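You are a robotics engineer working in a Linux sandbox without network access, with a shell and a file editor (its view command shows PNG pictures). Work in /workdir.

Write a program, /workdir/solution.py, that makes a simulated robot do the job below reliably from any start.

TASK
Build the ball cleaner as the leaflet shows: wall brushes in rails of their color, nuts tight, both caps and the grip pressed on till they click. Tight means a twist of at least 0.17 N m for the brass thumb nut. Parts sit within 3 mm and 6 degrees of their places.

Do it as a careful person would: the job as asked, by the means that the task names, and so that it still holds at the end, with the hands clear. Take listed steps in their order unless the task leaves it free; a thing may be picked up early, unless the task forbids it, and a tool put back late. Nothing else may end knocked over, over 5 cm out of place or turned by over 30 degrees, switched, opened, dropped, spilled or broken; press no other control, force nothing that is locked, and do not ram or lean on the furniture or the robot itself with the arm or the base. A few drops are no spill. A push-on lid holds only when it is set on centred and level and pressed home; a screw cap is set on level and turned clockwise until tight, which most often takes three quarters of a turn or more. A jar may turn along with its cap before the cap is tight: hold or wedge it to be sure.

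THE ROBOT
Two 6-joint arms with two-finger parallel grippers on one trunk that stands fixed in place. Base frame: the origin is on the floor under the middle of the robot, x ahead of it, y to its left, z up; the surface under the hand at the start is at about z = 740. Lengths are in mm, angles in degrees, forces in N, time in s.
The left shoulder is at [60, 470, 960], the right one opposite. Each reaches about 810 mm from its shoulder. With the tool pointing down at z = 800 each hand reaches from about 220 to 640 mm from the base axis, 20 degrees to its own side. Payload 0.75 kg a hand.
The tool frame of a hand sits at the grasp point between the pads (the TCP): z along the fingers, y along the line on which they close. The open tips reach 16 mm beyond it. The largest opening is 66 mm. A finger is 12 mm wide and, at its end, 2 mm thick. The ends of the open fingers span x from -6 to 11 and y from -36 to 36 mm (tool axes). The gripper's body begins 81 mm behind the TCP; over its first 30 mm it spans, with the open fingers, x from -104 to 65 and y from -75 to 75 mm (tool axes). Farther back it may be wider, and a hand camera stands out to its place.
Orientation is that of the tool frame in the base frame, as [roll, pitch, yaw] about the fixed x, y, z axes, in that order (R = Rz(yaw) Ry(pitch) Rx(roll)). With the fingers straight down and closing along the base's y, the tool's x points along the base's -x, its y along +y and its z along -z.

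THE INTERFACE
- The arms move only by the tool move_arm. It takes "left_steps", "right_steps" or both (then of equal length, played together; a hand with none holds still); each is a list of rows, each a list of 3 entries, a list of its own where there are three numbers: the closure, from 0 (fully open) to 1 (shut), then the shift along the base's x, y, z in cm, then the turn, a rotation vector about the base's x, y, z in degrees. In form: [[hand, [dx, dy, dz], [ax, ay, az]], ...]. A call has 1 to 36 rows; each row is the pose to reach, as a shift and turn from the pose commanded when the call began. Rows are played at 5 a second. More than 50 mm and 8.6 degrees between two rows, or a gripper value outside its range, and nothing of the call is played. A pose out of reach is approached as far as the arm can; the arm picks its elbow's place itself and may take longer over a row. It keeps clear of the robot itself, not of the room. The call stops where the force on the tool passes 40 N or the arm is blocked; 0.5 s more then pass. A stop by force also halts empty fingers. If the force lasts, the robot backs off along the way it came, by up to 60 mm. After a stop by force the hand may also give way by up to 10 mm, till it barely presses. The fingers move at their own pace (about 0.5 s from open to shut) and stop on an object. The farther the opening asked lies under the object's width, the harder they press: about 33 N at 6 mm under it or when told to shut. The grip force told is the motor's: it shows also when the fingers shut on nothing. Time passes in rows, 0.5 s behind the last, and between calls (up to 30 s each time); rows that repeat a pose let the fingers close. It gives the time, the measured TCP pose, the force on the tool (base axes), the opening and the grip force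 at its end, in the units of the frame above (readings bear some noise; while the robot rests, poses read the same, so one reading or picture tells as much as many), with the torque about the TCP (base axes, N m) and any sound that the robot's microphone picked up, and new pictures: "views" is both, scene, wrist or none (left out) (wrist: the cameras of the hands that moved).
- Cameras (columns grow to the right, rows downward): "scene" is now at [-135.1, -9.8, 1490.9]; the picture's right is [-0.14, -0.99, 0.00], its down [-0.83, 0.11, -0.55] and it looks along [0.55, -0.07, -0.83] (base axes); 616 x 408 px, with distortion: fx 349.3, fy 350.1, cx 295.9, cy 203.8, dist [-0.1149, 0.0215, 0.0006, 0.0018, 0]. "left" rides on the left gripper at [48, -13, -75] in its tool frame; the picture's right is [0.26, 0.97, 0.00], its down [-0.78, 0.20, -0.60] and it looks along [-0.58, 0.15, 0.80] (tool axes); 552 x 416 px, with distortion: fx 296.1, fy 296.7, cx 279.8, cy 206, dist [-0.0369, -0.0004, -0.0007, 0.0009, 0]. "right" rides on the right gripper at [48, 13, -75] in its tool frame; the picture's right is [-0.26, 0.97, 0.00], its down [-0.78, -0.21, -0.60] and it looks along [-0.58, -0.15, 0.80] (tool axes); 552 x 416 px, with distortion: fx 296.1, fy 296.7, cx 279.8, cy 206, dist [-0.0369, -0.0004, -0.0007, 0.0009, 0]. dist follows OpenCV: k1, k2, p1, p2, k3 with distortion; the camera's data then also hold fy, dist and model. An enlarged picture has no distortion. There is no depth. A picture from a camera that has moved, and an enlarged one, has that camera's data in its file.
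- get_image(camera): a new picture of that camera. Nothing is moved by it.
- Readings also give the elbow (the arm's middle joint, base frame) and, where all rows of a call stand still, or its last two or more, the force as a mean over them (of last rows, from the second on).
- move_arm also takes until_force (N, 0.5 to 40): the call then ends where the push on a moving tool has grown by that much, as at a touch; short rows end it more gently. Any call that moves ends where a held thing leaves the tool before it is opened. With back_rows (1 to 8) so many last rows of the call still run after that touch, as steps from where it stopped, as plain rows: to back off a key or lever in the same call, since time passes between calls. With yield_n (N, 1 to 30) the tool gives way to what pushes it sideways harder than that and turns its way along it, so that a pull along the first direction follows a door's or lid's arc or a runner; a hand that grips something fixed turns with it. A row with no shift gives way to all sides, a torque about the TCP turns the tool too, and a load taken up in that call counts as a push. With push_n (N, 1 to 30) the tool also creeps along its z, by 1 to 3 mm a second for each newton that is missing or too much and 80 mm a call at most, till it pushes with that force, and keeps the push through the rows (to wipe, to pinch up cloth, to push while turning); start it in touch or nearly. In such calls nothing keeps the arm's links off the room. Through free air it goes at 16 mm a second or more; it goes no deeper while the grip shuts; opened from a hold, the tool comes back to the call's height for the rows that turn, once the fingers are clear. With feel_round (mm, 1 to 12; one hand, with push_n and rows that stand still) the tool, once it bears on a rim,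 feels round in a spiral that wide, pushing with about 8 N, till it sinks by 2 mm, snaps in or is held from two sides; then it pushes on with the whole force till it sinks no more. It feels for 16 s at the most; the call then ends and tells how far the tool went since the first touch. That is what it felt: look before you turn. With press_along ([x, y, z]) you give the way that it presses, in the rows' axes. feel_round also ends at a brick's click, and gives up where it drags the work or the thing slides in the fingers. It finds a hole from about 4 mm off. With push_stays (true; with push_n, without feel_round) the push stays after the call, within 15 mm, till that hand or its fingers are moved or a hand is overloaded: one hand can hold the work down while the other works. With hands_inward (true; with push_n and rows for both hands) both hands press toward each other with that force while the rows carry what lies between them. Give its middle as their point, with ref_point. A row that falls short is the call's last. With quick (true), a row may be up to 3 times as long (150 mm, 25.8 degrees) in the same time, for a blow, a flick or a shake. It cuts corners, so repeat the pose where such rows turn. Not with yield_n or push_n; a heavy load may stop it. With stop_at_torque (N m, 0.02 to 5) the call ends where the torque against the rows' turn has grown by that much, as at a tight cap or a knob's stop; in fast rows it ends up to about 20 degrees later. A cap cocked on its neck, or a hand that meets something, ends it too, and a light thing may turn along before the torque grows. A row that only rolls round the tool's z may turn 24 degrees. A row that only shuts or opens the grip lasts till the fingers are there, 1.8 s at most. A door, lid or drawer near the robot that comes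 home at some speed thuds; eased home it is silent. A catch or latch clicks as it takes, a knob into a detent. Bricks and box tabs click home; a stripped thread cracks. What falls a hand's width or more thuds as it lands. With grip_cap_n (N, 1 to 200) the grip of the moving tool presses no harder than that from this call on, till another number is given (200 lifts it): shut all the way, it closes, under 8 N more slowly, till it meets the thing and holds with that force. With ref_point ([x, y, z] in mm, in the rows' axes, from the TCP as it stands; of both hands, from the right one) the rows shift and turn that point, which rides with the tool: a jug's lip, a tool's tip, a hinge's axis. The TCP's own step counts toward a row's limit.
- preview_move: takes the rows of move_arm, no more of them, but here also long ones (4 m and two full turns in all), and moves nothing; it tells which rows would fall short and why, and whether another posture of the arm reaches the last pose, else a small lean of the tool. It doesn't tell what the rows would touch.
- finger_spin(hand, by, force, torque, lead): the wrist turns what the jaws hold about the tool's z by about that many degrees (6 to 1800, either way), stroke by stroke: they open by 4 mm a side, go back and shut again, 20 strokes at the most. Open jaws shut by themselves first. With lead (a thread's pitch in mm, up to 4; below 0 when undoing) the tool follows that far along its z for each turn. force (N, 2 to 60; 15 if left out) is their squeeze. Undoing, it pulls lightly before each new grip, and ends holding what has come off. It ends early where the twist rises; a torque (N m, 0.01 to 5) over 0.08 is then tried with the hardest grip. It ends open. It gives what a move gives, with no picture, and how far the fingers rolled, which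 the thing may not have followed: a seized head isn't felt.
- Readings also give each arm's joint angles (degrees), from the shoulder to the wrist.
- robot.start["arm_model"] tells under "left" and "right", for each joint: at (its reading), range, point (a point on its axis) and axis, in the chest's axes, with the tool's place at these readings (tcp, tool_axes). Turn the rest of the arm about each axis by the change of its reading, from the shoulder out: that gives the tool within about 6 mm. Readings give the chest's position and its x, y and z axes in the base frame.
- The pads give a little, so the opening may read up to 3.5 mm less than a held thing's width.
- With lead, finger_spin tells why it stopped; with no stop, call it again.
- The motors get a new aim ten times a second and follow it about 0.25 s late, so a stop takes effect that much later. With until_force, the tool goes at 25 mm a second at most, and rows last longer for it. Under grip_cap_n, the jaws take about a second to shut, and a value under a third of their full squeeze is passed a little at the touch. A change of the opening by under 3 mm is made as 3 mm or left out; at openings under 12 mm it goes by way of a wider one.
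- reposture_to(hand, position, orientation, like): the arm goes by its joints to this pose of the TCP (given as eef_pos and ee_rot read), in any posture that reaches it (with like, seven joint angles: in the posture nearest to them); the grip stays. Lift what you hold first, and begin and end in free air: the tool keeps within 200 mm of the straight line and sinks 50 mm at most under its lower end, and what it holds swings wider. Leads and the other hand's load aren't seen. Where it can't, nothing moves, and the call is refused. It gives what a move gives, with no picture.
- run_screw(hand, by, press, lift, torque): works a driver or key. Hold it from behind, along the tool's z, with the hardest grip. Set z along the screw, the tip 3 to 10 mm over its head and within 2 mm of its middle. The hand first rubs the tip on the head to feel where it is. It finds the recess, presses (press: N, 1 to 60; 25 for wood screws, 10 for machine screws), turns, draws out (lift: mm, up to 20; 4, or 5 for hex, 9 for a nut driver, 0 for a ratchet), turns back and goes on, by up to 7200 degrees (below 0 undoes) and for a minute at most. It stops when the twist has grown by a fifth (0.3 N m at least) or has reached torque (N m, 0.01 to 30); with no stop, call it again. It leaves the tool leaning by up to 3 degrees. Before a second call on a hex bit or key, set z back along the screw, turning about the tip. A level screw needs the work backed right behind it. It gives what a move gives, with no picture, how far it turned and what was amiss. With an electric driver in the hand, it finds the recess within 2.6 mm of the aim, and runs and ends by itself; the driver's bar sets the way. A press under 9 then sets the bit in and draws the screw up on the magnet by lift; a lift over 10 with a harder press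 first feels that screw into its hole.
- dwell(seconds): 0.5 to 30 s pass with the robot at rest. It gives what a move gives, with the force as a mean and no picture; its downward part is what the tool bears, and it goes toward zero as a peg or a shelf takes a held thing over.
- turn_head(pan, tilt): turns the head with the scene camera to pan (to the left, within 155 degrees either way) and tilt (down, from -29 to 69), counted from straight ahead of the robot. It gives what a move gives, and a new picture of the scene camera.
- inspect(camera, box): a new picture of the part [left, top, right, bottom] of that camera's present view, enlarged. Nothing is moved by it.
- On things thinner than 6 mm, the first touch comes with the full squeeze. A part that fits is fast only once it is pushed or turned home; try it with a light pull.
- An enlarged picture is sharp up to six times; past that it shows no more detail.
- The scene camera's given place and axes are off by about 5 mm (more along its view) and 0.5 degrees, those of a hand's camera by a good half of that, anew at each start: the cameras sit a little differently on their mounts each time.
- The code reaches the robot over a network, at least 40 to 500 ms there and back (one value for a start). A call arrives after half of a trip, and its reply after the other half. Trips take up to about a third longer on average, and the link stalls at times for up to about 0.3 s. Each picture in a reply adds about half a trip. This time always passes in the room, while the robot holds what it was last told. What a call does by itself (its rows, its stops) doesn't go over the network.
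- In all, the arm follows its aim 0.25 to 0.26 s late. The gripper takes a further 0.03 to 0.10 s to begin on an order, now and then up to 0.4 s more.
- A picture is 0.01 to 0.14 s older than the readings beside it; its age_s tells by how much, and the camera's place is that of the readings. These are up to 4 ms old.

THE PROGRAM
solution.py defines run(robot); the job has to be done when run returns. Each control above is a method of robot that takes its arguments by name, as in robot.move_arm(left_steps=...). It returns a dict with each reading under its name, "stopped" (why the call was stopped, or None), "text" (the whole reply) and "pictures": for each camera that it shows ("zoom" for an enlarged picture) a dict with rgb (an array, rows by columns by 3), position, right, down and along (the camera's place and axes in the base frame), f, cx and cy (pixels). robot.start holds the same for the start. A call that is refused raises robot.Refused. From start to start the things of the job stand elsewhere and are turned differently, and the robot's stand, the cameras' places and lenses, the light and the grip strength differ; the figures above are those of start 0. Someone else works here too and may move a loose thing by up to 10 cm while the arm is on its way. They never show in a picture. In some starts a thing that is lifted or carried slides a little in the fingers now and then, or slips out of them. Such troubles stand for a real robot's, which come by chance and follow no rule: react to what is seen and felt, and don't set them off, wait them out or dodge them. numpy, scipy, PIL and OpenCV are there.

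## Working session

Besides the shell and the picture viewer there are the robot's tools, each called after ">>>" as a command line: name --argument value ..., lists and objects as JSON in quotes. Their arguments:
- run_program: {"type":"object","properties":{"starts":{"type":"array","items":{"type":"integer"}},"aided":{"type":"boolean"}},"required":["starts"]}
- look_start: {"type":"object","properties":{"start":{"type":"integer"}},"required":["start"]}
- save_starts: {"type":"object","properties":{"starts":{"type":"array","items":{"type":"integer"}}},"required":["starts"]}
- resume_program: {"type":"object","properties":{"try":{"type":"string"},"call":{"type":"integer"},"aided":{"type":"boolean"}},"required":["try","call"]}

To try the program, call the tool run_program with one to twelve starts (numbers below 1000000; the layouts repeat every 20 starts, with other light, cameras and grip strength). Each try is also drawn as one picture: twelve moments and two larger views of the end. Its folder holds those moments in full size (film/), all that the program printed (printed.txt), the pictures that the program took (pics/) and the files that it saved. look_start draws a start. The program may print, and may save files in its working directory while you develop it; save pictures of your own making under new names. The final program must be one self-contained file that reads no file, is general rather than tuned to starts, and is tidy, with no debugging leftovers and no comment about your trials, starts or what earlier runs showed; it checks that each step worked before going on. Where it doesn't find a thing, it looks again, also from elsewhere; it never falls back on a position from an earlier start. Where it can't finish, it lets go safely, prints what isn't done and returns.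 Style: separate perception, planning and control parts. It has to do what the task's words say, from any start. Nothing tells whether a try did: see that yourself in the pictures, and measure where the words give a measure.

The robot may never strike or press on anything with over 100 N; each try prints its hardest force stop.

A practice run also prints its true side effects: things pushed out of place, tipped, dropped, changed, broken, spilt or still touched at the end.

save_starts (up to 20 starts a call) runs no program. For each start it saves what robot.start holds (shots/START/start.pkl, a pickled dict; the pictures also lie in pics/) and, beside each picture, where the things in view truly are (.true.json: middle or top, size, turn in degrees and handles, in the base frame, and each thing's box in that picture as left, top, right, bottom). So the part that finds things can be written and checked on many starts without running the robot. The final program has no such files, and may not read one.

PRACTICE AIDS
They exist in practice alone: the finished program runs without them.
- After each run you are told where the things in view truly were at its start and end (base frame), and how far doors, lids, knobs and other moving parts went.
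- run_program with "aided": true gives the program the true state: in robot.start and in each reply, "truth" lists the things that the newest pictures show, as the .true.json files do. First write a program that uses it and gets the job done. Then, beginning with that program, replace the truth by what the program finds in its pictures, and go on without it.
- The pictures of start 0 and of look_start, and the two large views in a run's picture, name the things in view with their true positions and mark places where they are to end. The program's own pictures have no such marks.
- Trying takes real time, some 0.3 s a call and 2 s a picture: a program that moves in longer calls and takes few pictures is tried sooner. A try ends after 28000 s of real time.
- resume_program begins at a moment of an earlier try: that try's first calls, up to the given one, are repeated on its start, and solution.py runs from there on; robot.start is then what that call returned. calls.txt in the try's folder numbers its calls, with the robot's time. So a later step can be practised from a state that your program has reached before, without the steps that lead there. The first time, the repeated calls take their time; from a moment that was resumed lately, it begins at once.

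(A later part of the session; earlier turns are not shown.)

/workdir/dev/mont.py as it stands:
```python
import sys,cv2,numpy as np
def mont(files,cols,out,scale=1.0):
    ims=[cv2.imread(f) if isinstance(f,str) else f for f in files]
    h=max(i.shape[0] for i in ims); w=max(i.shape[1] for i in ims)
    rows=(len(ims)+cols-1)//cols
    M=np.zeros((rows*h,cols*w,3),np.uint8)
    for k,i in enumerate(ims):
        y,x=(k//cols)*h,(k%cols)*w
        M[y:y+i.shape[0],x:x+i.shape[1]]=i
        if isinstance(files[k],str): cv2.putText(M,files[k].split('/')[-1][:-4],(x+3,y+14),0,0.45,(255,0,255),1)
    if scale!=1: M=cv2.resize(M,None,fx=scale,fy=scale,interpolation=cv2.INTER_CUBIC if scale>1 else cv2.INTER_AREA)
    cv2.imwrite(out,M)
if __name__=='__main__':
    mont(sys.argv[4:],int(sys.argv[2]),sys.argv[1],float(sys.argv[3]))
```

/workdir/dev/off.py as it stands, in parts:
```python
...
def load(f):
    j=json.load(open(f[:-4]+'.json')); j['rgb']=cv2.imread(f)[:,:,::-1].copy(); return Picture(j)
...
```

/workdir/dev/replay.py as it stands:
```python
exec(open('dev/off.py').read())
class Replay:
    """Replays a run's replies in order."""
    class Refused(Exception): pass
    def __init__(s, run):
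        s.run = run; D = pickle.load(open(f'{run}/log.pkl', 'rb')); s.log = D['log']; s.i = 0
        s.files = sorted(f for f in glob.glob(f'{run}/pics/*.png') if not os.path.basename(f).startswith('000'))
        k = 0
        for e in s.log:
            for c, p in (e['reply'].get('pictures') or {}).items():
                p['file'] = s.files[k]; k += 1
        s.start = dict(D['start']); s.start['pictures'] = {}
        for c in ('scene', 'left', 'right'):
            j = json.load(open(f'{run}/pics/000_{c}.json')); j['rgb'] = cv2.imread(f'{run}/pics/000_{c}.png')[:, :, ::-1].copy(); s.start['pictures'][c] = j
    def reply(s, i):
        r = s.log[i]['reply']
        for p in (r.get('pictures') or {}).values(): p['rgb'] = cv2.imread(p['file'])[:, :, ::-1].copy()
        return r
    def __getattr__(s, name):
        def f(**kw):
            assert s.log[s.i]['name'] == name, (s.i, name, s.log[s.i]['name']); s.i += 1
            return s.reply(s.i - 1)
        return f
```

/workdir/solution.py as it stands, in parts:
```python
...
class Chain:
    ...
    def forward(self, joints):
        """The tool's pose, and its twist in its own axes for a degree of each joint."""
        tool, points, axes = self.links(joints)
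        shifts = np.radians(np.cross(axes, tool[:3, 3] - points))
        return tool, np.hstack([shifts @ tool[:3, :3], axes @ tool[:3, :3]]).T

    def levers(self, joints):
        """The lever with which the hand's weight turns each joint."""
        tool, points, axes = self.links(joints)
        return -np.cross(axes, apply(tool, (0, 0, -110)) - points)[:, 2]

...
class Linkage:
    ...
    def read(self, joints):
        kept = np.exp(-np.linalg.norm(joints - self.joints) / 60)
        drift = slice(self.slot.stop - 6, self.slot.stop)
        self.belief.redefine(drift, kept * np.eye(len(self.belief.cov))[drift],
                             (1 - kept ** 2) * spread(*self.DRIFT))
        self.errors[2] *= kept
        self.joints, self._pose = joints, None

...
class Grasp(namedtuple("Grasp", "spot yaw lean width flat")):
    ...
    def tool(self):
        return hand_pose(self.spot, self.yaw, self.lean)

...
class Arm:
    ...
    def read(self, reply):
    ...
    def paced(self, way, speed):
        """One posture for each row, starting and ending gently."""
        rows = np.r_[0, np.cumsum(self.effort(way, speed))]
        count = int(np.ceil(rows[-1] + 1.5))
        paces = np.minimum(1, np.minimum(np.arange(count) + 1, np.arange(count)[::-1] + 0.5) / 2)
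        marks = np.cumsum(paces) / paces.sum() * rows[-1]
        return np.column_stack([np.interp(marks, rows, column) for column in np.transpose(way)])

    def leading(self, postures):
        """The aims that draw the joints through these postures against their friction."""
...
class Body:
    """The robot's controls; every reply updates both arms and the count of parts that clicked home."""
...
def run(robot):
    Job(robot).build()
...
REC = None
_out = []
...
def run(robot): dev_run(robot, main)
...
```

View /tmp/m.jpg

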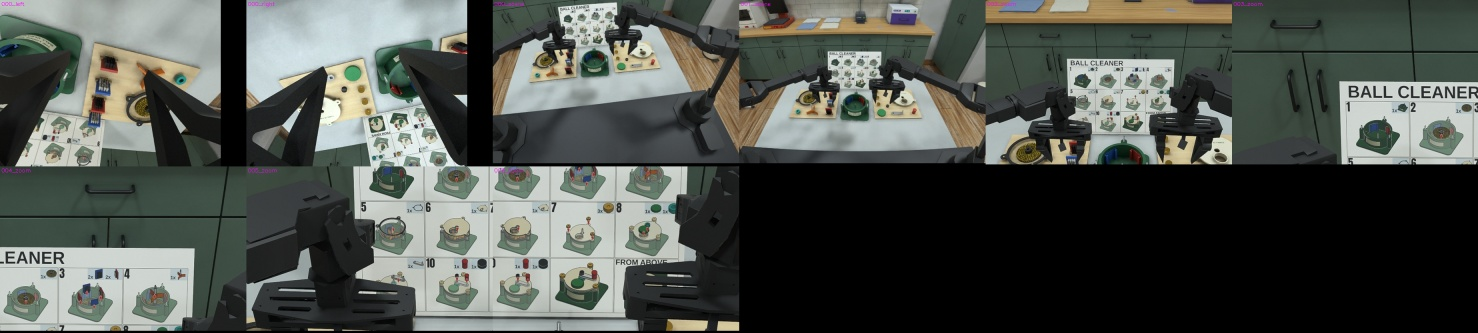

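```bash
cd /workdir && python3 -c "
import cv2
a=cv2.imread('runs/002_start0/pics/005_zoom.png'); b=cv2.imread('runs/002_start0/pics/006_zoom.png')
import numpy as np
cv2.imwrite('/tmp/m.jpg', np.hstack([cv2.resize(a[215:385,290:616],None,fx=2.6,fy=2.6,interpolation=cv2.INTER_CUBIC), cv2.resize(b[215:385,130:400],None,fx=2.6,fy=2.6,interpolation=cv2.INTER_CUBIC)]))"
```

```text
(no output)
```

View /tmp/m.jpg

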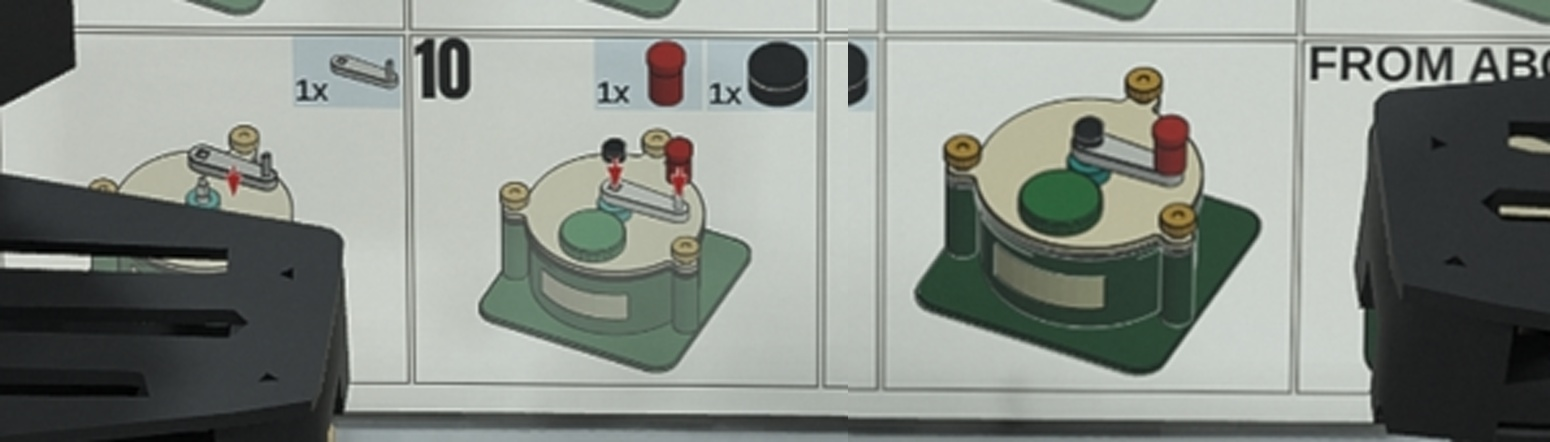

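```bash
cd /workdir && cat > dev/j1.py <<'EOF'
import sys, glob, json, pickle, os
run_dir = os.path.abspath(sys.argv[1]); src = open(run_dir + '/solution.py').read()
rp = open('/workdir/dev/replay.py').read().split('\n', 1)[1]
os.makedirs('/tmp/rp' + run_dir[-3:], exist_ok=True); os.chdir('/tmp/rp' + run_dir[-3:])
exec(compile(src, 'sol', 'exec')); exec(rp)
cv2.imwrite = lambda *a, **k: None
overlay = lambda *a, **k: None
MOVES = []
_f2 = Body.follow
def f2(self, ways, speed, free=True):
    pre = {a: (a.joints.copy(), a.aim.copy(), a.unsure.copy()) for a in ways}
    tr = {a: a.leading(a.paced(w, speed)) for a, w in ways.items()}
    r = _f2(self, ways, speed, free)
    for a, w in ways.items():
        held = [o.name for o in a.tool.belief.owners if getattr(o, 'parent', None) is a.tool and hasattr(o, 'name')]
        MOVES.append(dict(n=REC.n, side=a.side, j0=pre[a][0], aim0=pre[a][1], unsure=pre[a][2], goal=w[-1], aim=tr[a][-1], aim1=a.aim.copy(), j1=a.joints.copy(), free=free, stopped=r, held=held, F=a.force, T=a.torque, speed=speed, rows=len(tr[a]),
                          J=a.chain.forward(a.joints)[1], tool=a.tool.pose, lev=a.chain.levers(a.joints)))
    return r
Body.follow = f2
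rb = Replay(run_dir); run(rb)
print(run_dir, rb.i, len(rb.log), len(MOVES), _out[-1][:100])
pickle.dump(MOVES, open(run_dir + '/moves.pkl', 'wb'))
EOF
time (ls -d runs/015_start* | OMP_NUM_THREADS=1 xargs -P2 -n1 python3 dev/j1.py 2>&1 | grep -v Trouble | cut -c1-200)
```

```text
/workdir/runs/015_start0 196 196 116 [196 554.7] TIME UP
/workdir/runs/015_start1 236 236 141 [236 500.3] TIME UP
/workdir/runs/015_start10 263 263 159 [263 378.0]    TRUTH port cap [-46.1   1.2  92.5] 20.0 {'size': [58.0, 58.0, 13.0], 'tilt': 0, 'foot
/workdir/runs/015_start11 315 315 202 [315 431.8]    TRUTH port cap [-47.1  -0.4  92.5] 20.0 {'size': [58.0, 58.0, 13.0], 'tilt': 0, 'foot
/workdir/runs/015_start2 311 311 132 [311 431.2]    TRUTH port cap [-48.1   0.5  92.5] 20.0 {'size': [58.0, 58.0, 13.0], 'tilt': 0, 'foot
/workdir/runs/015_start3 350 350 137 [350 500.6] TIME UP
/workdir/runs/015_start4 198 198 128 [198 293.3]    TRUTH seal ring [ 1.3 -0.3 77.5] 0.0 {'size': [188.0, 178.0, 5.0], 'tilt': 0, 'foot_t
/workdir/runs/015_start5 378 378 200 [378 503.6] TIME UP
/workdir/runs/015_start6 323 323 180 [323 411.4]    TRUTH shaft cap [ -1.3  -4.8 122.2] 35.0 {'size': [21.0, 21.0, 16.0], 'tilt': 3, 'foo
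/workdir/runs/015_start7 308 308 180 [308 467.4]    TRUTH crank [-33.4 -11.1  90. ] 37.0 {'size': [83.0, 24.0, 36.0], 'tilt': 86, 'foot_t
/workdir/runs/015_start8 389 389 235 [389 500.7] TIME UP
/workdir/runs/015_start9 159 159 92 [159 220.5]    TRUTH seal ring [ 0.2 -0.4 77.5] 0.0 {'size': [188.0, 178.0, 5.0], 'tilt': 0, 'foot_t
real	3m41.096s
user	7m6.618s
sys	0m6.851s
```

```bash
cd /workdir && cat > dev/j2.py <<'EOF'
import pickle, glob, numpy as np
np.set_printoptions(precision=2, suppress=True, linewidth=170)
R=[]
for k in range(12):
    M=pickle.load(open(f'runs/015_start{k}/moves.pkl','rb'))
    for side in ('left','right'):
        m=[x for x in M if x['side']==side]
        for a,b in zip(m,m[1:]):
            if np.abs(a['aim1']-b['aim0']).max()>1e-6 or a['stopped'] or b['stopped'] or a['held']!=b['held']: continue
            if np.abs(b['j1']-b['j0']).max()>8: continue
            def contact(x): return (not x['free']) and x['F'][2]>4.5
            if contact(a) or contact(b): continue
            sa=np.sign(a['j1']-a['j0'])*(np.abs(a['j1']-a['j0'])>0.15); sb=np.sign(b['j1']-b['j0'])*(np.abs(b['j1']-b['j0'])>0.15)
            D=(b['j1']-a['j1'])-(b['aim']-b['aim0'])
            R.append(dict(k=k,side=side,sa=sa,sb=sb,D=D,held=(b['held'] or ['-'])[0],free=(a['free'],b['free']),lev=b['lev'],sp=(a['speed'],b['speed']),dist=np.abs(b['j1']-b['j0'])))
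print(len(R))
def est(rs):
    out=[]
    for j in range(6):
        v=[-r['D'][j]/(r['sb'][j]-r['sa'][j]) for r in rs if r['sa'][j]*r['sb'][j]<0]
        out.append(f"{np.median(v):5.2f}±{np.std(v):4.2f}({len(v):3d})" if len(v)>2 else ' '*15)
    return ' '.join(out)
print('all      ',est(R))
for h in sorted(set(r['held'] for r in R)): print(f'{h[:9]:9s}',est([r for r in R if r['held']==h]))
for k in range(12): print(f'start {k:2d} ',est([r for r in R if r['k']==k and r['side']=='right']))
for s in ('left','right'): print(f'{s:9s}',est([r for r in R if r['side']==s]))
print('both free',est([r for r in R if all(r['free'])]))
for j in range(6):
    v=[r['D'][j] for r in R if r['sa'][j]*r['sb'][j]>0]; print('same dir',j,len(v),np.round(np.mean([r['D'][j]*r['sb'][j] for r in R if r['sa'][j]*r['sb'][j]>0]),2),np.round(np.std(v),2))
EOF
python3 dev/j2.py
```

```text
1210
all        0.22±0.07(102)  0.71±0.37(165)  0.30±0.23(341)  0.02±0.11(193)  0.11±0.19(515)  0.17±0.15(223)
-          0.21±0.07( 56)  0.08±0.40( 23)  0.22±0.23(121)  0.02±0.11( 77) -0.04±0.16(128)  0.17±0.16( 97)
blue wall                                 -0.05±0.24(  5)  0.05±0.08(  6) -0.13±0.10(  5)  0.23±0.07(  3)
bushing                                    0.40±0.22(  6)                  0.18±0.15( 16)  0.18±0.05(  5)
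crank                      0.03±0.03(  3)  0.42±0.10(  5)  0.03±0.10(  5)  0.08±0.11(  5)  0.12±0.05(  3)
floor bru  0.15±0.06(  4)  0.10±0.37(  7)  0.28±0.28( 10)  0.03±0.09(  9)  0.04±0.19( 20)  0.14±0.05(  5)
grip       0.23±0.09(  3)  0.01±0.30(  4)  0.07±0.18(  3)                  0.10±0.06(  5)                
lid        0.24±0.05(  7)  0.76±0.17( 69)  0.38±0.17( 96)  0.01±0.08( 36)  0.18±0.16(212)  0.15±0.09( 48)
nut        0.19±0.03(  6)  0.64±0.44( 24)  0.26±0.22( 31)  0.03±0.17( 26)  0.30±0.26( 31)  0.17±0.22( 31)
port cap                   0.21±0.35(  6)                  0.03±0.09(  6)  0.04±0.16(  7)  0.24±0.12(  7)
red wall   0.18±0.09(  4)  0.13±0.42(  3)  0.17±0.21( 20)  0.04±0.06(  5)  0.09±0.18( 26)  0.10±0.17(  8)
rotor                                     -0.01±0.32(  5)  0.04±0.04(  3) -0.20±0.20(  5)                
seal ring  0.27±0.04( 11)  0.65±0.33( 18)  0.32±0.23( 24)  0.02±0.06(  9)  0.13±0.14( 34)  0.18±0.07( 11)
shaft cap  0.24±0.04(  3)  0.69±0.03(  4)  0.38±0.06( 14)  0.01±0.05(  8)  0.13±0.09( 21)  0.17±0.11(  3)
start  0                   0.69±0.29(  7)  0.30±0.13( 23)  0.01±0.04( 12)  0.13±0.16( 37)  0.16±0.11( 12)
start  1                   0.77±0.28( 13)  0.27±0.24( 18) -0.05±0.20( 12)  0.11±0.22( 28)  0.11±0.22( 14)
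start  2   0.21±0.08(  5)  0.70±0.39(  8)  0.25±0.18( 16)  0.02±0.11( 10)  0.01±0.16( 24)  0.17±0.18( 12)
start  3   0.20±0.12(  4)  0.74±0.49( 10)  0.20±0.26( 21)  0.09±0.07( 11) -0.02±0.16( 18)  0.16±0.13( 14)
start  4   0.24±0.03(  5)  0.74±0.07( 17)  0.38±0.19( 17)  0.01±0.06( 10)  0.17±0.14( 50)  0.16±0.06(  7)
start  5   0.19±0.05( 10)  0.76±0.33( 16)  0.27±0.20( 41)  0.03±0.12( 26)  0.17±0.23( 50)  0.14±0.18( 34)
start  6   0.23±0.07( 10)  0.35±0.35(  8)  0.03±0.25(  7)  0.01±0.08( 10)  0.10±0.18( 13)  0.29±0.10(  9)
start  7   0.24±0.05(  5)  0.04±0.28(  7)  0.34±0.21( 14)  0.04±0.07(  7) -0.00±0.15( 16)  0.14±0.07( 10)
start  8   0.23±0.06(  9)  0.76±0.28( 15)  0.38±0.14( 43)  0.02±0.07( 13)  0.12±0.15( 65)  0.16±0.10( 25)
start  9                   0.85±0.10(  5)  0.34±0.27( 19)  0.01±0.08(  9)  0.16±0.19( 34)  0.23±0.13( 10)
start 10                   0.81±0.13(  4)  0.25±0.26(  5) -0.00±0.05(  5)  0.07±0.18( 10)  0.22±0.06(  5)
start 11   0.29±0.06(  3)  0.74±0.17( 13)  0.29±0.23( 11)                  0.12±0.19( 29)  0.13±0.07(  6)
left       0.22±0.07( 44)  0.09±0.37( 42)  0.25±0.25(106)  0.03±0.10( 67)  0.06±0.19(141)  0.19±0.14( 65)
right      0.22±0.07( 58)  0.74±0.33(123)  0.32±0.22(235)  0.02±0.11(126)  0.12±0.18(374)  0.17±0.15(158)
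both free  0.22±0.07( 95)  0.52±0.38(102)  0.23±0.25(178)  0.03±0.10(148) -0.02±0.18(206)  0.19±0.16(143)
same dir 0 49 -0.02 0.15
same dir 1 448 0.04 0.26
same dir 2 402 0.06 0.31
same dir 3 144 0.08 0.28
same dir 4 526 0.01 0.31
same dir 5 228 0.12 0.32
```

```bash
cd /workdir && cat >> dev/j2.py <<'EOF'
print()
for j in (1,2,4):
  print('joint',j)
  import collections
  G=collections.defaultdict(list)
  for r in R:
    if r['sa'][j]*r['sb'][j]<0:
        G[(r['sp'],int(r['sb'][j]), 'small' if r['dist'][j]<0.5 else 'mid' if r['dist'][j]<1.2 else 'big')].append(-r['D'][j]/(r['sb'][j]-r['sa'][j]))
  for g,v in sorted(G.items()):
    if len(v)>3: print('  ',g,len(v),np.round(np.median(v),2),np.round(np.std(v),2))
print('residual j1-goal by speed & direction (held or not)')
G=collections.defaultdict(list)
for k in range(12):
    for x in pickle.load(open(f'runs/015_start{k}/moves.pkl','rb')):
        if x['stopped'] or (not x['free'] and x['F'][2]>4.5): continue
        dz=(x['J']@(x['goal']-x['j0'])); dz=(x['tool'][:3,:3]@dz[:3])[2]
        big=np.abs(x['goal']-x['j0']).max()>10
        off=x['tool'][:3,:3]@(x['J']@(x['j1']-x['goal']))[:3]
        sh=np.array([60,470*(1 if x['side']=='left' else -1)]); rad=x['tool'][:2,3]-sh; rad/=np.linalg.norm(rad)
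        G[(x['speed'],'travel' if big else 'up' if dz>1.5 else 'down' if dz<-1.5 else 'flat', 'L' if abs(dz)>12 else 's','lid' if x['held']==['lid'] else '')].append(np.r_[x['j1']-x['goal'],off[:2]@rad,off[:2]@[-rad[1],rad[0]],off[2]])
for g,v in sorted(G.items()):
    if len(v)>8: print(g,len(v),np.median(v,0),'\n'+' '*30,np.std(v,0))
EOF
python3 dev/j2.py | tail -n +38
```

```text
joint 1
   ((5, 12), -1, 'mid') 7 0.78 0.05
   ((5, 12), -1, 'small') 36 0.84 0.1
   ((12, 5), 1, 'small') 17 0.72 0.2
   ((12, 12), 1, 'big') 4 0.74 0.03
   ((12, 12), 1, 'mid') 5 0.76 0.03
   ((12, 12), 1, 'small') 8 0.74 0.06
   ((32, 12), 1, 'big') 58 0.03 0.34
   ((32, 12), 1, 'mid') 18 0.71 0.35
   ((32, 12), 1, 'small') 5 0.7 0.3
joint 2
   ((5, 12), -1, 'mid') 40 0.32 0.14
   ((5, 12), -1, 'small') 42 0.42 0.15
   ((12, 5), 1, 'mid') 26 0.19 0.12
   ((12, 5), 1, 'small') 45 0.38 0.1
   ((12, 12), -1, 'big') 4 0.04 0.18
   ((12, 12), -1, 'mid') 6 0.08 0.13
   ((12, 12), -1, 'small') 21 0.25 0.18
   ((12, 12), 1, 'big') 11 0.22 0.24
   ((12, 12), 1, 'mid') 17 0.17 0.2
   ((12, 12), 1, 'small') 16 0.38 0.14
   ((32, 12), -1, 'mid') 4 0.16 0.08
   ((32, 12), 1, 'big') 59 0.14 0.29
   ((32, 12), 1, 'mid') 17 0.32 0.18
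   ((32, 12), 1, 'small') 15 0.32 0.27
joint 4
   ((5, 12), 1, 'big') 31 0.03 0.15
   ((5, 12), 1, 'mid') 100 0.2 0.15
   ((5, 12), 1, 'small') 25 0.3 0.12
   ((12, 5), -1, 'big') 24 -0.02 0.11
   ((12, 5), -1, 'mid') 108 0.17 0.12
   ((12, 5), -1, 'small') 20 0.32 0.1
   ((12, 12), -1, 'big') 29 0.06 0.2
   ((12, 12), -1, 'mid') 15 -0.11 0.21
   ((12, 12), -1, 'small') 22 0.0 0.13
   ((12, 12), 1, 'big') 4 -0.4 0.04
   ((12, 12), 1, 'mid') 12 -0.15 0.06
   ((12, 12), 1, 'small') 38 -0.06 0.08
   ((32, 12), -1, 'big') 71 0.06 0.17
   ((32, 12), -1, 'mid') 7 -0.03 0.19
residual j1-goal by speed & direction (held or not)
(5, 'down', 's', '') 265 [-0.   -0.13 -0.02 -0.    0.05  0.    0.22  0.04  1.3 ] 
                               [0.05 0.25 0.27 0.14 0.25 0.17 0.64 0.49 1.57]
(5, 'down', 's', 'lid') 142 [ 0.02 -0.31 -0.13  0.04  0.21 -0.02  0.43  0.42  3.22] 
                               [0.07 0.13 0.21 0.12 0.25 0.14 0.88 0.67 0.96]
(12, 'down', 'L', '') 277 [-0.   -0.02 -0.08 -0.02  0.08 -0.01  0.22  0.15  0.4 ] 
                               [0.13 0.24 0.35 0.2  0.32 0.25 0.97 1.28 1.74]
(12, 'down', 'L', 'lid') 14 [-0.01 -0.24  0.16 -0.08 -0.08  0.21 -0.3  -0.27  1.4 ] 
                               [0.08 0.29 0.24 0.15 0.3  0.18 0.72 0.63 1.63]
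(12, 'down', 's', '') 110 [-0.01 -0.04  0.02  0.    0.02 -0.04  0.05  0.04  0.29] 
                               [0.08 0.19 0.26 0.17 0.27 0.21 0.85 0.75 1.45]
(12, 'down', 's', 'lid') 45 [ 0.01 -0.18 -0.   -0.06  0.1   0.03  0.11 -0.    1.92] 
                               [0.09 0.18 0.21 0.11 0.19 0.17 0.75 0.72 1.23]
(12, 'flat', 's', '') 113 [-0.    0.08 -0.04  0.02  0.05 -0.   -0.08  0.11 -0.45] 
                               [0.12 0.14 0.25 0.19 0.28 0.23 0.9  1.22 1.23]
(12, 'flat', 's', 'lid') 15 [ 0.08 -0.28  0.11 -0.02  0.03  0.02 -0.63  0.5   1.31] 
                               [0.12 0.16 0.19 0.15 0.19 0.2  0.59 0.66 0.9 ]
(12, 'up', 'L', '') 169 [ 0.    0.37  0.06 -0.03 -0.07  0.01 -1.19  0.01 -3.76] 
                               [0.04 0.31 0.3  0.23 0.26 0.28 1.21 0.68 2.82]
(12, 'up', 'L', 'lid') 13 [-0.    0.64  0.31 -0.04 -0.11  0.01 -3.04 -0.37 -7.28] 
                               [0.04 0.12 0.22 0.12 0.12 0.12 0.88 0.81 0.71]
(12, 'up', 's', '') 149 [-0.    0.14  0.03  0.01 -0.08  0.02 -0.17  0.01 -1.57] 
                               [0.1  0.22 0.29 0.18 0.34 0.18 0.92 0.93 1.57]
(12, 'up', 's', 'lid') 153 [-0.    0.11  0.03 -0.   -0.03 -0.   -0.35 -0.06 -1.37] 
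                               [0.08 0.16 0.21 0.11 0.24 0.15 0.68 0.64 1.03]
(32, 'travel', 'L', '') 222 [ 0.04 -0.15 -0.14  0.01  0.1   0.02  0.4   0.09  1.83] 
                               [0.22 0.3  0.48 0.23 0.37 0.28 1.61 1.72 2.35]
(32, 'travel', 'L', 'lid') 19 [ 0.04 -0.09 -0.22 -0.15  0.16 -0.02  0.48 -0.34  1.32] 
                               [0.21 0.24 0.37 0.31 0.27 0.25 1.21 2.14 2.12]
(32, 'travel', 's', '') 20 [-0.   -0.36 -0.05  0.04  0.02  0.04  0.95  0.15  3.72] 
                               [0.26 0.37 0.44 0.52 0.23 0.58 1.62 1.77 2.63]
(32, 'up', 'L', '') 10 [-0.    0.07 -0.06 -0.01 -0.11 -0.03 -0.21 -0.07 -0.54] 
                               [0.15 0.26 0.2  0.18 0.42 0.2  1.05 0.88 1.18]
```

```bash
cd /workdir && awk '/LOWERED nut/{f=1} f' runs/015_start3/say.txt | grep -v 'fit \|before' | cut -c1-200 | sed -E "s/\{'size.*'tilt'/ tilt/" | head -110; cat runs/015_start3/printed.txt | tail -20 | cut -c1-600
```

```text
[123 185.0]   LOWERED nut [-1.9  1.1  0.3  0.1  0.3 -0.3] F [-2.1 -4.   6.4]
[124 186.4] grip right 33 -> 33.3 0.0 [-1.7 -2.7  6.2]
[125 188.1] move r by [ 0. -0. 31.] off [-1.   0.8 -6.1] Fz -4.3 w 33.3
[126 188.1]   RELEASED nut [-0.3  0.2 -0.1  0.2 -1.5 -0. ]
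[126 188.1] ===== PINCH nut right [ 3. -0. 11.] 180 0 at [460. -60. 739.]
[127 191.9] move r by [ 3.5  2.2 21.6] off [ 0.6 -0.3  3.6] Fz 1.9 w 43.3
[129 193.7] move r by [  1.5   0.1 -29.5] off [-0.7 -0.7 -0.4] Fz 2.4 w 43.3
[131 195.2] move r by [  0.9   0.9 -17.5] off [-0.3  0.2 -1.3] Fz 2.1 w 43.3
[132 196.7] grip right 0 -> 23.8 33.0 [-2.4 -3.   2.1]
[133 198.2] move r by [-0. -0. 28.] off [ 0.3  1.  -3.7] Fz -4.3 w 23.8
[134 198.2]   in hand [ 0.9 -0.   1.9 -0.2 -0.9 -0.2]
[135 201.6] move r by [-199.8  -69.4  101.3] off [0.6 0.2 0.6] Fz -1.6 w 23.8
[137 203.3] move r by [ -1.8  -0.9 -17. ] off [0.5 0.6 1.5] Fz 2.4 w 23.8
[139 204.8] move r by [-0.3 -0.1 -4.3] off [-0.1  0.5  0.1] Fz 1.7 w 23.8
[140 206.1] move r by [ 0.1 -0.5 -7. ] off [-0.8 -0.4 -0.1] Fz 2.3 w 23.8 C
[141 207.3] move r by [ 0.7  0.4 -5.5] off [-0.8 -0.9 -0.1] Fz 4.2 w 23.8 C
[141 207.3]   LOWERED nut [ 1.2 -0.4  4.9 -0.1 -0.2  0. ] F [-0.1 -0.7  4.2]
[142 207.3]   seen at [ 0.8 -0.5  4.8 -0.1 -0.3 -0.2]
[142 207.3]    TRUTH nut [-31.3 -82.4  94.5] 57.0  tilt: 0, 'foot_top_z': [835.0, 852.0]}
[143 208.8] move r by [-0. -0. -2.] off [0.1 0.  2. ] Fz 8.5 w 23.8 C
[144 211.1]   spun own 0 150 None [   0.7   -0.9    4.8   -2.2    0.9 -150. ] F [-0.2 -1.7  9.6] T [ 0.15 -0.03  0.07] w 23.8 J7 143.0
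[145 211.1]    TRUTH nut [-30.3 -82.5  94.5] -93.0  tilt: 0, 'foot_top_z': [834.0, 852.0]}
[146 213.0]   strain [ 261.4 -129.6  852.6] F [2.9 5.2 1. ] T [-0.11  0.26 -0.08] w 23.8 clicks 0
[147 214.4] grip right 33 -> 32.8 0.1 [ 1.1  1.8 -1.6]
[150 220.2] grip right 0 -> 23.7 33.5 [1.3 1.8 0.5]
[151 221.2] move r by [-0. -0. -2.] off [ 0.  -0.1  1.9] Fz 9.1 w 23.7 C
[152 223.6]   spun own 1 150 None [  2.4   0.4   4.9   0.1   0.5 -11.3] F [ 1.3 -0.5  1.7] T [ 0.15 -0.18  0.18] w 23.5 J7 5.0
[153 223.6]    TRUTH nut [-30.4 -83.5  94.5] 149.0  tilt: 0, 'foot_top_z': [834.0, 851.0]}
[154 226.1]   spun own 1 149 None [  -0.5   -0.6    4.2   -3.3    1.8 -160.8] F [1.2 1.6 2.4] T [ 0.06 -0.04  0.05] w 22.3 J7 154.0
[155 226.1]    TRUTH nut [-30.4 -83.5  93.5] 9.0  tilt: 0, 'foot_top_z': [834.0, 851.0]}
[156 228.0]   strain [ 261.9 -128.6  851.8] F [3.3 5.5 0.7] T [-0.08  0.28 -0.03] w 22.3 clicks 0
[157 229.4] grip right 33 -> 33.2 0.0 [ 3.   5.1 -1.2]
[160 235.2] grip right 0 -> 23.7 33.4 [ 0.7  1.  -0.9]
[161 236.2] move r by [-0. -0. -2.] off [ 0.1 -0.   1.9] Fz 10.0 w 23.7 C
[162 238.5]   spun own 2 150 None [  2.8   0.8   3.4   0.4   0.8 -10.8] F [1.9 2.  6.8] T [-0.17 -0.08  0.14] w 23.4 J7 5.0
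[163 238.5]    TRUTH nut [-30.3 -82.5  93.5] -143.0  tilt: 0, 'foot_top_z': [833.0, 850.0]}
[164 240.9]   spun own 2 149 None [   0.8    0.2    2.6   -3.9    2.6 -160.3] F [1.2 1.6 4.4] T [ 0.04 -0.08  0.07] w 23.1 J7 154.0
[165 240.9]    TRUTH nut [-30.3 -82.5  92.5] 65.0  tilt: 0, 'foot_top_z': [833.0, 850.0]}
[166 242.8]   strain [ 261.7 -129.5  850.4] F [1.7 5.  0.9] T [-0.05  0.12  0.  ] w 22.4 clicks 0
[167 244.3] grip right 33 -> 33.5 0.0 [ 1.5  3.  -1.8]
[170 250.0] grip right 0 -> 23.8 32.8 [-1.   0.5  0.2]
[171 251.1] move r by [-0. -0. -2.] off [0.1 0.1 1.9] Fz 10.8 w 23.8 C
[172 253.3]   spun own 3 150 None [  2.7   1.2   2.2   0.9   1.8 -10.1] F [1.2 1.1 2.1] T [ 0.   -0.19  0.06] w 23.8 J7 5.0
[173 253.3]    TRUTH nut [-30.4 -83.5  92.5] -90.0  tilt: 0, 'foot_top_z': [833.0, 850.0]}
[174 255.8]   spun own 3 149 None [   1.2    0.8    1.5   -4.7    3.6 -160. ] F [2.5 1.5 4.5] T [ 0.07 -0.11  0.06] w 23.8 J7 155.0
[175 255.8]    TRUTH nut [-30.4 -83.5  92.5] 119.0  tilt: 0, 'foot_top_z': [832.0, 849.0]}
[176 257.7]   strain [ 261.9 -131.1  849.3] F [3.4 4.2 1.6] T [-0.08  0.24 -0.02] w 23.8 clicks 0
[177 259.1] grip right 33 -> 32.8 0.1 [ 0.5  1.1 -1.3]
[180 264.9] grip right 0 -> 23.2 32.9 [ 0.3 -0.1  1.5]
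[181 265.9] move r by [-0. -0. -2.] off [0.1 0.1 2. ] Fz 9.4 w 23.2 C
[182 269.1]   spun own 4 150 None [ 3.2  2.1  1.4  1.5  2.6 -9.7] F [3.3 3.5 4.9] T [-0.08 -0.03  0.09] w 22.3 J7 5.0
[183 269.1]    TRUTH nut [-30.8 -82.   91.5] -19.0  tilt: 0, 'foot_top_z': [832.0, 849.0]}
[184 271.6]   spun own 4 149 None [   1.5    1.3    0.4   -5.2    4.5 -158.9] F [2.2 3.5 6.7] T [-0.1   0.01  0.06] w 22.3 J7 154.0
[185 271.6]    TRUTH nut [-30.8 -82.   91.5] -168.0  tilt: 0, 'foot_top_z': [831.0, 848.0]}
[186 273.5]   strain [ 262.  -131.7  848.2] F [1.3 2.1 0.7] T [-0.01  0.41  0.01] w 22.3 clicks 0
[187 274.9] grip right 33 -> 33.2 0.0 [ 1.   1.7 -1.4]
[190 280.7] grip right 0 -> 23.7 32.8 [0.9 1.7 0. ]
[191 281.7] move r by [-0. -0. -2.] off [ 0.1 -0.   1.9] Fz 9.9 w 23.7 C
[192 284.0]   spun own 5 150 None [ 4.6  2.3 -0.   2.   2.8 -8.8] F [1.3 1.4 4.1] T [-0.14 -0.08  0.08] w 23.5 J7 5.0
[193 284.0]    TRUTH nut [-29.9 -83.1  90.5] 40.0  tilt: 0, 'foot_top_z': [831.0, 848.0]}
[194 286.4]   spun own 5 149 None [  -0.1    1.    -0.8   -6.4    5.2 -158.4] F [1.6 2.6 5.7] T [-0.06  0.06  0.03] w 22.3 J7 154.0
[195 286.4]    TRUTH nut [-29.9 -83.1  90.5] -121.0  tilt: 0, 'foot_top_z': [830.0, 847.0]}
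[196 288.3]   strain [ 262.3 -130.3  846.9] F [2.1 3.7 0.6] T [-0.03  0.25 -0.05] w 22.3 clicks 0
[197 289.8] grip right 33 -> 33.3 0.1 [ 1.   1.5 -1.6]
[200 295.5] grip right 0 -> 23.8 32.8 [-0.2  1.1  3.2]
[201 296.6] move r by [-0. -0. -2.] off [0.1 0.  2. ] Fz 10.3 w 23.8 C
[202 298.8]   spun own 6 150 None [ 4.4  2.6 -2.4  2.3  3.5 -8.1] F [2.  2.2 2.1] T [-0.15 -0.11  0.1 ] w 23.7 J7 4.0
[203 298.8]    TRUTH nut [-29.9 -83.1  90.5] 87.0  tilt: 0, 'foot_top_z': [830.0, 847.0]}
[204 301.5]   spun own 6 149 None [  -0.1    1.2   -3.3   -7.2    6.1 -157.7] F [2.7 4.2 3. ] T [-0.11  0.01  0.08] w 22.3 J7 155.0
[205 301.5]    TRUTH nut [-29.9 -83.1  89.5] -73.0  tilt: 0, 'foot_top_z': [830.0, 847.0]}
[206 303.4]   strain [ 262.2 -130.4  844.3] F [1.9 3.4 2.3] T [-0.1   0.29 -0.05] w 22.3 clicks 0
[207 304.8] grip right 33 -> 33.3 0.1 [-0.3  0.7 -0.7]
[210 310.6] grip right 0 -> 23.7 32.4 [1.3 2.  0.2]
[211 312.0] grip right 33 -> 33.7 0.0 [ 2.6  3.  -1.6]
[212 313.7] move r by [-0. -0. 31.] off [-0.2 -2.1 -1. ] Fz -4.0 w 33.7
[213 313.7]   RELEASED nut [ 0.1  0.1  0.8 -0.1 -0.1  0. ]
[213 313.7]    TRUTH nut [-29.9 -83.1  89.5] -72.0  tilt: 0, 'foot_top_z': [830.0, 847.0]}
[213 313.7] CHECKPOINT nut call 213
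[213 313.7] ===== PINCH port cap right [0 0 9] 220 0 at [ 468. -167.  748.]
[215 321.2] move r by [207.9 -34.3 -65.9] off [-0.8 -0.1  1.4] Fz 1.8 w 65.7
[217 323.1] move r by [ -1.5  -0.8 -25. ] off [0.2 1.1 1.2] Fz 1.4 w 65.7
[219 324.7] move r by [ -0.3  -1.2 -17.3] off [-0.1 -0.2  0.8] Fz 2.3 w 65.7
[220 326.1] grip right 0 -> 56.6 32.9 [-1.4 -0.4  4.6]
[221 327.6] move r by [-0. -0. 28.] off [-2.2 -0.6 -3.7] Fz -4.4 w 56.6
[222 327.6]   in hand [-0.3 -0.3 -0.  -0.7  0.4  0.2]
[223 331.2] move r by [-226.   122.3   88.8] off [ 0.7 -0.1  0.5] Fz 1.6 w 56.6
[225 332.9] move r by [ -0.4  -2.1 -17. ] off [-0.7  1.1 -0.4] Fz 1.1 w 56.6
[227 334.4] move r by [ 0.3 -0.9 -2.6] off [-0.1 -0.3  0.2] Fz 2.3 w 56.6
[228 335.6] move r by [ 0.2  0.4 -7. ] off [0.3 0.7 0.7] Fz 2.1 w 56.6 C
[229 336.9] move r by [-0.2 -0.7 -7. ] off [0.3 0.5 3. ] Fz 6.5 w 56.6 C
[229 336.9]   LOWERED port cap [-0.6 -0.4  0.4 -0.1  0.2 -0.1] F [0.9 1.  6.5]
[230 336.9]   seen at [-0.5 -0.4  0.7 -0.   0.2 -0.1]
[230 336.9]    TRUTH port cap [-45.2   0.9  93.5] 20.0  tilt: 0, 'foot_top_z': [833.0, 846.0]}
[231 338.8] grip right 66 -> 65.9 0.0 [0. 2. 2.]
[232 340.2] move r by [-0.  0. 29.] off [-0.1 -0.7 -1. ] Fz -4.0 w 65.9
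[233 340.2]   RELEASED port cap [-0.1 -0.1  1.   0.2  0.2  0. ]
[233 340.2]    TRUTH port cap [-45.3  -0.1  93.5] 20.0  tilt: 0, 'foot_top_z': [833.0, 846.0]}
[233 340.2] ===== PRESS port cap right 220 0 touch [240.7 -46.7 863.5]
[234 341.7] move r by [ 0.3  0.3 14.9] off [-0.2 -0.1  0.3] Fz -2.4 w 0.0
[236 343.5] move r by [  0.4  -0.1 -25.3] off [-0.1  0.7  2.4] Fz 2.3 w 0.0
[238 344.9] move r by [-0.2 -0.7 -3.7] off [-0.  -0.7  0.7] Fz -0.4 w 0.0
[239 346.2] move r by [ 0.   0.7 -6.7] off [0.6 0.5 1.5] Fz 2.5 w 0.0 C
[240 347.8]    >> move_arm None || heard: snap
[240 347.8]   strain [240.9 -47.3 860.9] F [ 0.  -0.9 10.5] T [0.13 0.02 0.  ] w 0.0 clicks 1
[241 349.5]   strain [240.9 -47.3 860.9] F [-0.9 -0.9  0.7] T [-0.04 -0.04  0.  ] w 0.0 clicks 1
[242 350.9] move r by [-0.  0. 25.] off [-0.3 -1.7 -1.8] Fz -3.8 w 0.0
[242 350.9] CHECKPOINT port cap call 242
[242 350.9] ===== PINCH nut right [ 0  0 11] 220 18 at [ 605. -155.  749.]
[243 354.9] move r by [ 363.8 -106.1  -69.7] off [ 4.4 -3.8  3. ] Fz 1.9 w 42.7
[245 356.7] move r by [ -3.7   5.1 -28.8] off [-3.8  3.9  0.9] Fz 1.8 w 42.7
```

```bash
cd /workdir && grep -l -i 'slipped\|left the tool\|thud' runs/*/say.txt; grep -i -h -B3 -A2 'slipped\|left the tool\|leaves the tool\|thud' runs/015_start9/say.txt runs/01[0-4]*/say.txt | cut -c1-330 | head -60
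```

```text
runs/011_start0/say.txt
runs/011_start2/say.txt
runs/011_start4/say.txt
runs/015_start5/say.txt
runs/015_start9/say.txt
[78 127.3]   fit right lid share 0.55 n 379 twist [ 0.7  0.4  0.1 -0.  -0.1 -0.1] 0.1s 
[78 127.3]   fit scene lid share 0.65 n 337 twist [-0.4  0.3  1.2 -0.   0.1  0. ] 0.1s 
[78 127.3]   in hand [ 0.4  0.2 -1.  -0.1  0.1 -0.1]
[79 130.0]    >> move_arm stopped in row 5 (right hand): the held thing left the tool; the commanded pose is now the measured one || stopped in row 5 (right hand): the held thing left the tool; the commanded pose is now the measured one
[79 130.0] move r by [-306.9  300.7   80.9] off [ 296.5 -275.4    1.8] Fz 0.6 w 0.0
[79 130.0] MISHAP the lid slipped out of the fingers
[80 133.0] move r by [-202.1 -220.    80.5] off [ 2.3 -1.   1.9] Fz 0.7 w 0.0
[82 134.1]   fit scene tub+ share 0.66 n 630 twist [-0.6 -0.1  2.5 -0.  -0.  -0.1] 0.2s 
--
[136 224.4]   fit right nut share 0.77 n 40 twist [-0.3 -0.  -0.8  1.1 -1.6  0. ] 0.0s 
[136 224.4]   seen at [-3.  -1.8 11.8  0.8 -0.8  0.1]
[136 224.4]    TRUTH nut [-29.8 -79.9 102.5] 37.0 {'size': [25.0, 25.0, 17.0], 'tilt': 4, 'foot_top_z': [842.0, 861.0]}
[137 278.4]    >> finger_spin the grip shut on nothing || heard: thud | fingers rolled: 150.0 | strokes: 2 | stopped: the grip shut on nothing
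[137 278.4]   spun [ 273.6 -124.4  850.7] F [0.5 0.5 4. ] T [-0.14  0.07 -0.05] w 5.3 J7 -32.0 {'stopped': 'the grip shut on nothing', 'time': 278.4, 'heard': 'thud', 'fingers rolled': 150.0, 'strokes': 2}
[138 278.4]    TRUTH nut [ -18.8 -108.3   -0.5] -60.0 {'size': [25.0, 25.0, 17.0], 'tilt': 180, 'foot_top_z': [740.0, 757.0]}
[139 280.6] grip right 33 -> 33.2 0.0 [-0.8  0.6  1.7]
--
[103 158.8]   fit left seal ring share 0.62 n 74 twist [-3.8 -0.1 -0.1  0.4  1.9 -2.8] 0.1s 
[103 158.8]   fit scene seal ring share 0.68 n 552 twist [-2.1  3.4 -2.4  1.4 -0.2  0.1] 0.2s 
[103 158.8]   in hand [-6.2  0.3 -2.   1.4  1.9 -2.7]
[104 162.3]    >> move_arm stopped in row 10 (left hand): the held thing left the tool; the commanded pose is now the measured one || stopped in row 10 (left hand): the held thing left the tool; the commanded pose is now the measured one
[104 162.3] move l by [-295.5 -414.5   82.4] off [261.4 266.1  36.3] Fz -0.6 w 0.0
[104 162.3] MISHAP the seal ring slipped out of the fingers
[105 165.6] move l by [-224.1  241.3   54.2] off [ 0.  -1.4 -1.1] Fz 1.6 w 0.0
[107 166.7]   fit scene tub+ share 0.76 n 669 twist [-2.5  0.8  3.3  0.1 -0.  -0.1] 0.2s 
--
[292 403.4]   fit right nut share 0.81 n 42 twist [ 0.2 -0.1 -0.  -0.2 -1.1  0. ] 0.0s 
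[292 403.4]   seen at [-1.1  0.7 12.7  0.3 -0.5 -0.3]
[292 403.4]    TRUTH nut [-29.1 -80.6 103.5] 81.0 {'size': [25.0, 25.0, 17.0], 'tilt': 1, 'foot_top_z': [843.0, 860.0]}
[293 426.3]    >> finger_spin the grip shut on nothing || heard: thud | fingers rolled: 160.0 | strokes: 2 | stopped: the grip shut on nothing
[293 426.3]   spun [ 279.  -136.4  862. ] F [-1.7 -2.   0.4] T [ 0.06 -0.04  0.  ] w 0.6 J7 172.0 {'stopped': 'the grip shut on nothing', 'time': 426.3, 'heard': 'thud', 'fingers rolled': 160.0, 'strokes': 2}
[295 428.4] grip right 33 -> 32.8 0.1 [-1.5 -3.   1.9]
[296 430.1] move r by [ 0. -0. 31.] off [-1.4 -3.  -4. ] Fz -4.2 w 32.8
```

```bash
cd /workdir && grep -h 'fit \(left\|right\)' runs/01[0145]*/say.txt | wc -l; for d in runs/01[045]_start*; do n=$(grep -c 'in hand' $d/say.txt); echo -n "$(basename $d):$n "; done; echo; grep 'MISHAP' runs/01[0145]*/say.txt | cut -c1-150
```

```text
2032
010_start0:4 010_start1:0 010_start2:5 010_start3:4 010_start4:3 010_start5:4 010_start6:4 010_start7:4 014_start0:0 014_start1:0 014_start2:0 014_start3:0 014_start4:0 014_start5:0 015_start0:4 015_start1:6 015_start10:8 015_start11:8 015_start2:7 015_start3:7 015_start4:2 015_start5:9 015_start6:8 015_start7:9 015_start8:7 015_start9:3 
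runs/011_start0/say.txt:[135 224.4] MISHAP the nut does not go in
runs/011_start0/say.txt:[141 282.4] MISHAP the nut is not where it was
runs/011_start0/say.txt:[172 342.4] MISHAP the nut is not where it was
runs/011_start1/say.txt:[127 203.3] MISHAP the right arm cannot reach [ 466. -306.  804.]
runs/011_start1/say.txt:[127 203.3] MISHAP the right arm cannot reach [ 466. -306.  821.]
runs/011_start1/say.txt:[127 203.3] MISHAP the right arm cannot reach [ 466. -306.  821.]
runs/011_start2/say.txt:[104 162.3] MISHAP the seal ring slipped out of the fingers
runs/011_start3/say.txt:[364 481.1] MISHAP the rotor is not where it was
runs/011_start3/say.txt:[373 495.4] MISHAP the rotor is not where it was
runs/011_start4/say.txt:[163 235.5] MISHAP the lid does not go in
runs/011_start4/say.txt:[291 403.4] MISHAP the nut does not go in
runs/011_start4/say.txt:[301 437.3] MISHAP the nut is not where it was
runs/011_start4/say.txt:[310 451.9] MISHAP the nut is not where it was
runs/015_start0/say.txt:[130 215.8] MISHAP the lid does not go in
runs/015_start4/say.txt:[134 211.1] MISHAP the lid does not go in
runs/015_start4/say.txt:[196 288.5] MISHAP the lid does not go in
runs/015_start5/say.txt:[189 312.1] MISHAP the nut slipped out of the fingers
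runs/015_start5/say.txt:[319 432.9] MISHAP the nut does not go in
runs/015_start5/say.txt:[356 491.1] MISHAP the nut slipped out of the fingers
runs/015_start6/say.txt:[281 391.5] MISHAP the grip is not where it was
runs/015_start7/say.txt:[269 415.4] MISHAP the shaft cap is not where it was
runs/015_start7/say.txt:[306 462.7] MISHAP the grip is not where it was
runs/015_start8/say.txt:[175 259.0] MISHAP the lid does not go in
runs/015_start8/say.txt:[326 447.5] MISHAP the shaft cap does not go in
runs/015_start8/say.txt:[342 465.5] MISHAP the shaft cap is not where it was
runs/015_start9/say.txt:[79 130.0] MISHAP the lid slipped out of the fingers
runs/015_start9/say.txt:[157 215.7] MISHAP the lid does not go in
```

```bash
cd /workdir && python3 - <<'EOF'
import cv2, numpy as np, pickle, glob, os
def raw(run, n):
    D=pickle.load(open(f'{run}/log.pkl','rb')); files=sorted(f for f in glob.glob(f'{run}/pics/*.png') if not os.path.basename(f).startswith('000')); k=0
    for e in D['log']:
        for c in (e['reply'].get('pictures') or {}):
            if e['n']==n: return cv2.imread(files[k])
            k+=1
rows=[]
for run,n,box in (('runs/015_start6',254,(230,40,400,190)),('runs/015_start6',256,(230,40,400,190)),('runs/015_start7',228,(230,40,400,190)),('runs/015_start7',230,(230,40,400,190))):
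    x0,y0,x1,y1=box
    a=cv2.resize(raw(run,n)[y0:y1,x0:x1],None,fx=2.6,fy=2.6,interpolation=cv2.INTER_CUBIC)
    b=cv2.resize(cv2.imread(f'{run}/o_{n}_right.jpg')[2*y0:2*y1,2*x0:2*x1],a.shape[1::-1],interpolation=cv2.INTER_CUBIC)
    rows.append(np.vstack([a,b]))
cv2.imwrite('/tmp/m.jpg',np.hstack(rows))
EOF
python3 dev/mont.py /tmp/m1.jpg 2 0.75 runs/015_start6/o_212_right.jpg runs/015_start7/o_184_right.jpg
```

```text
(no output)
```

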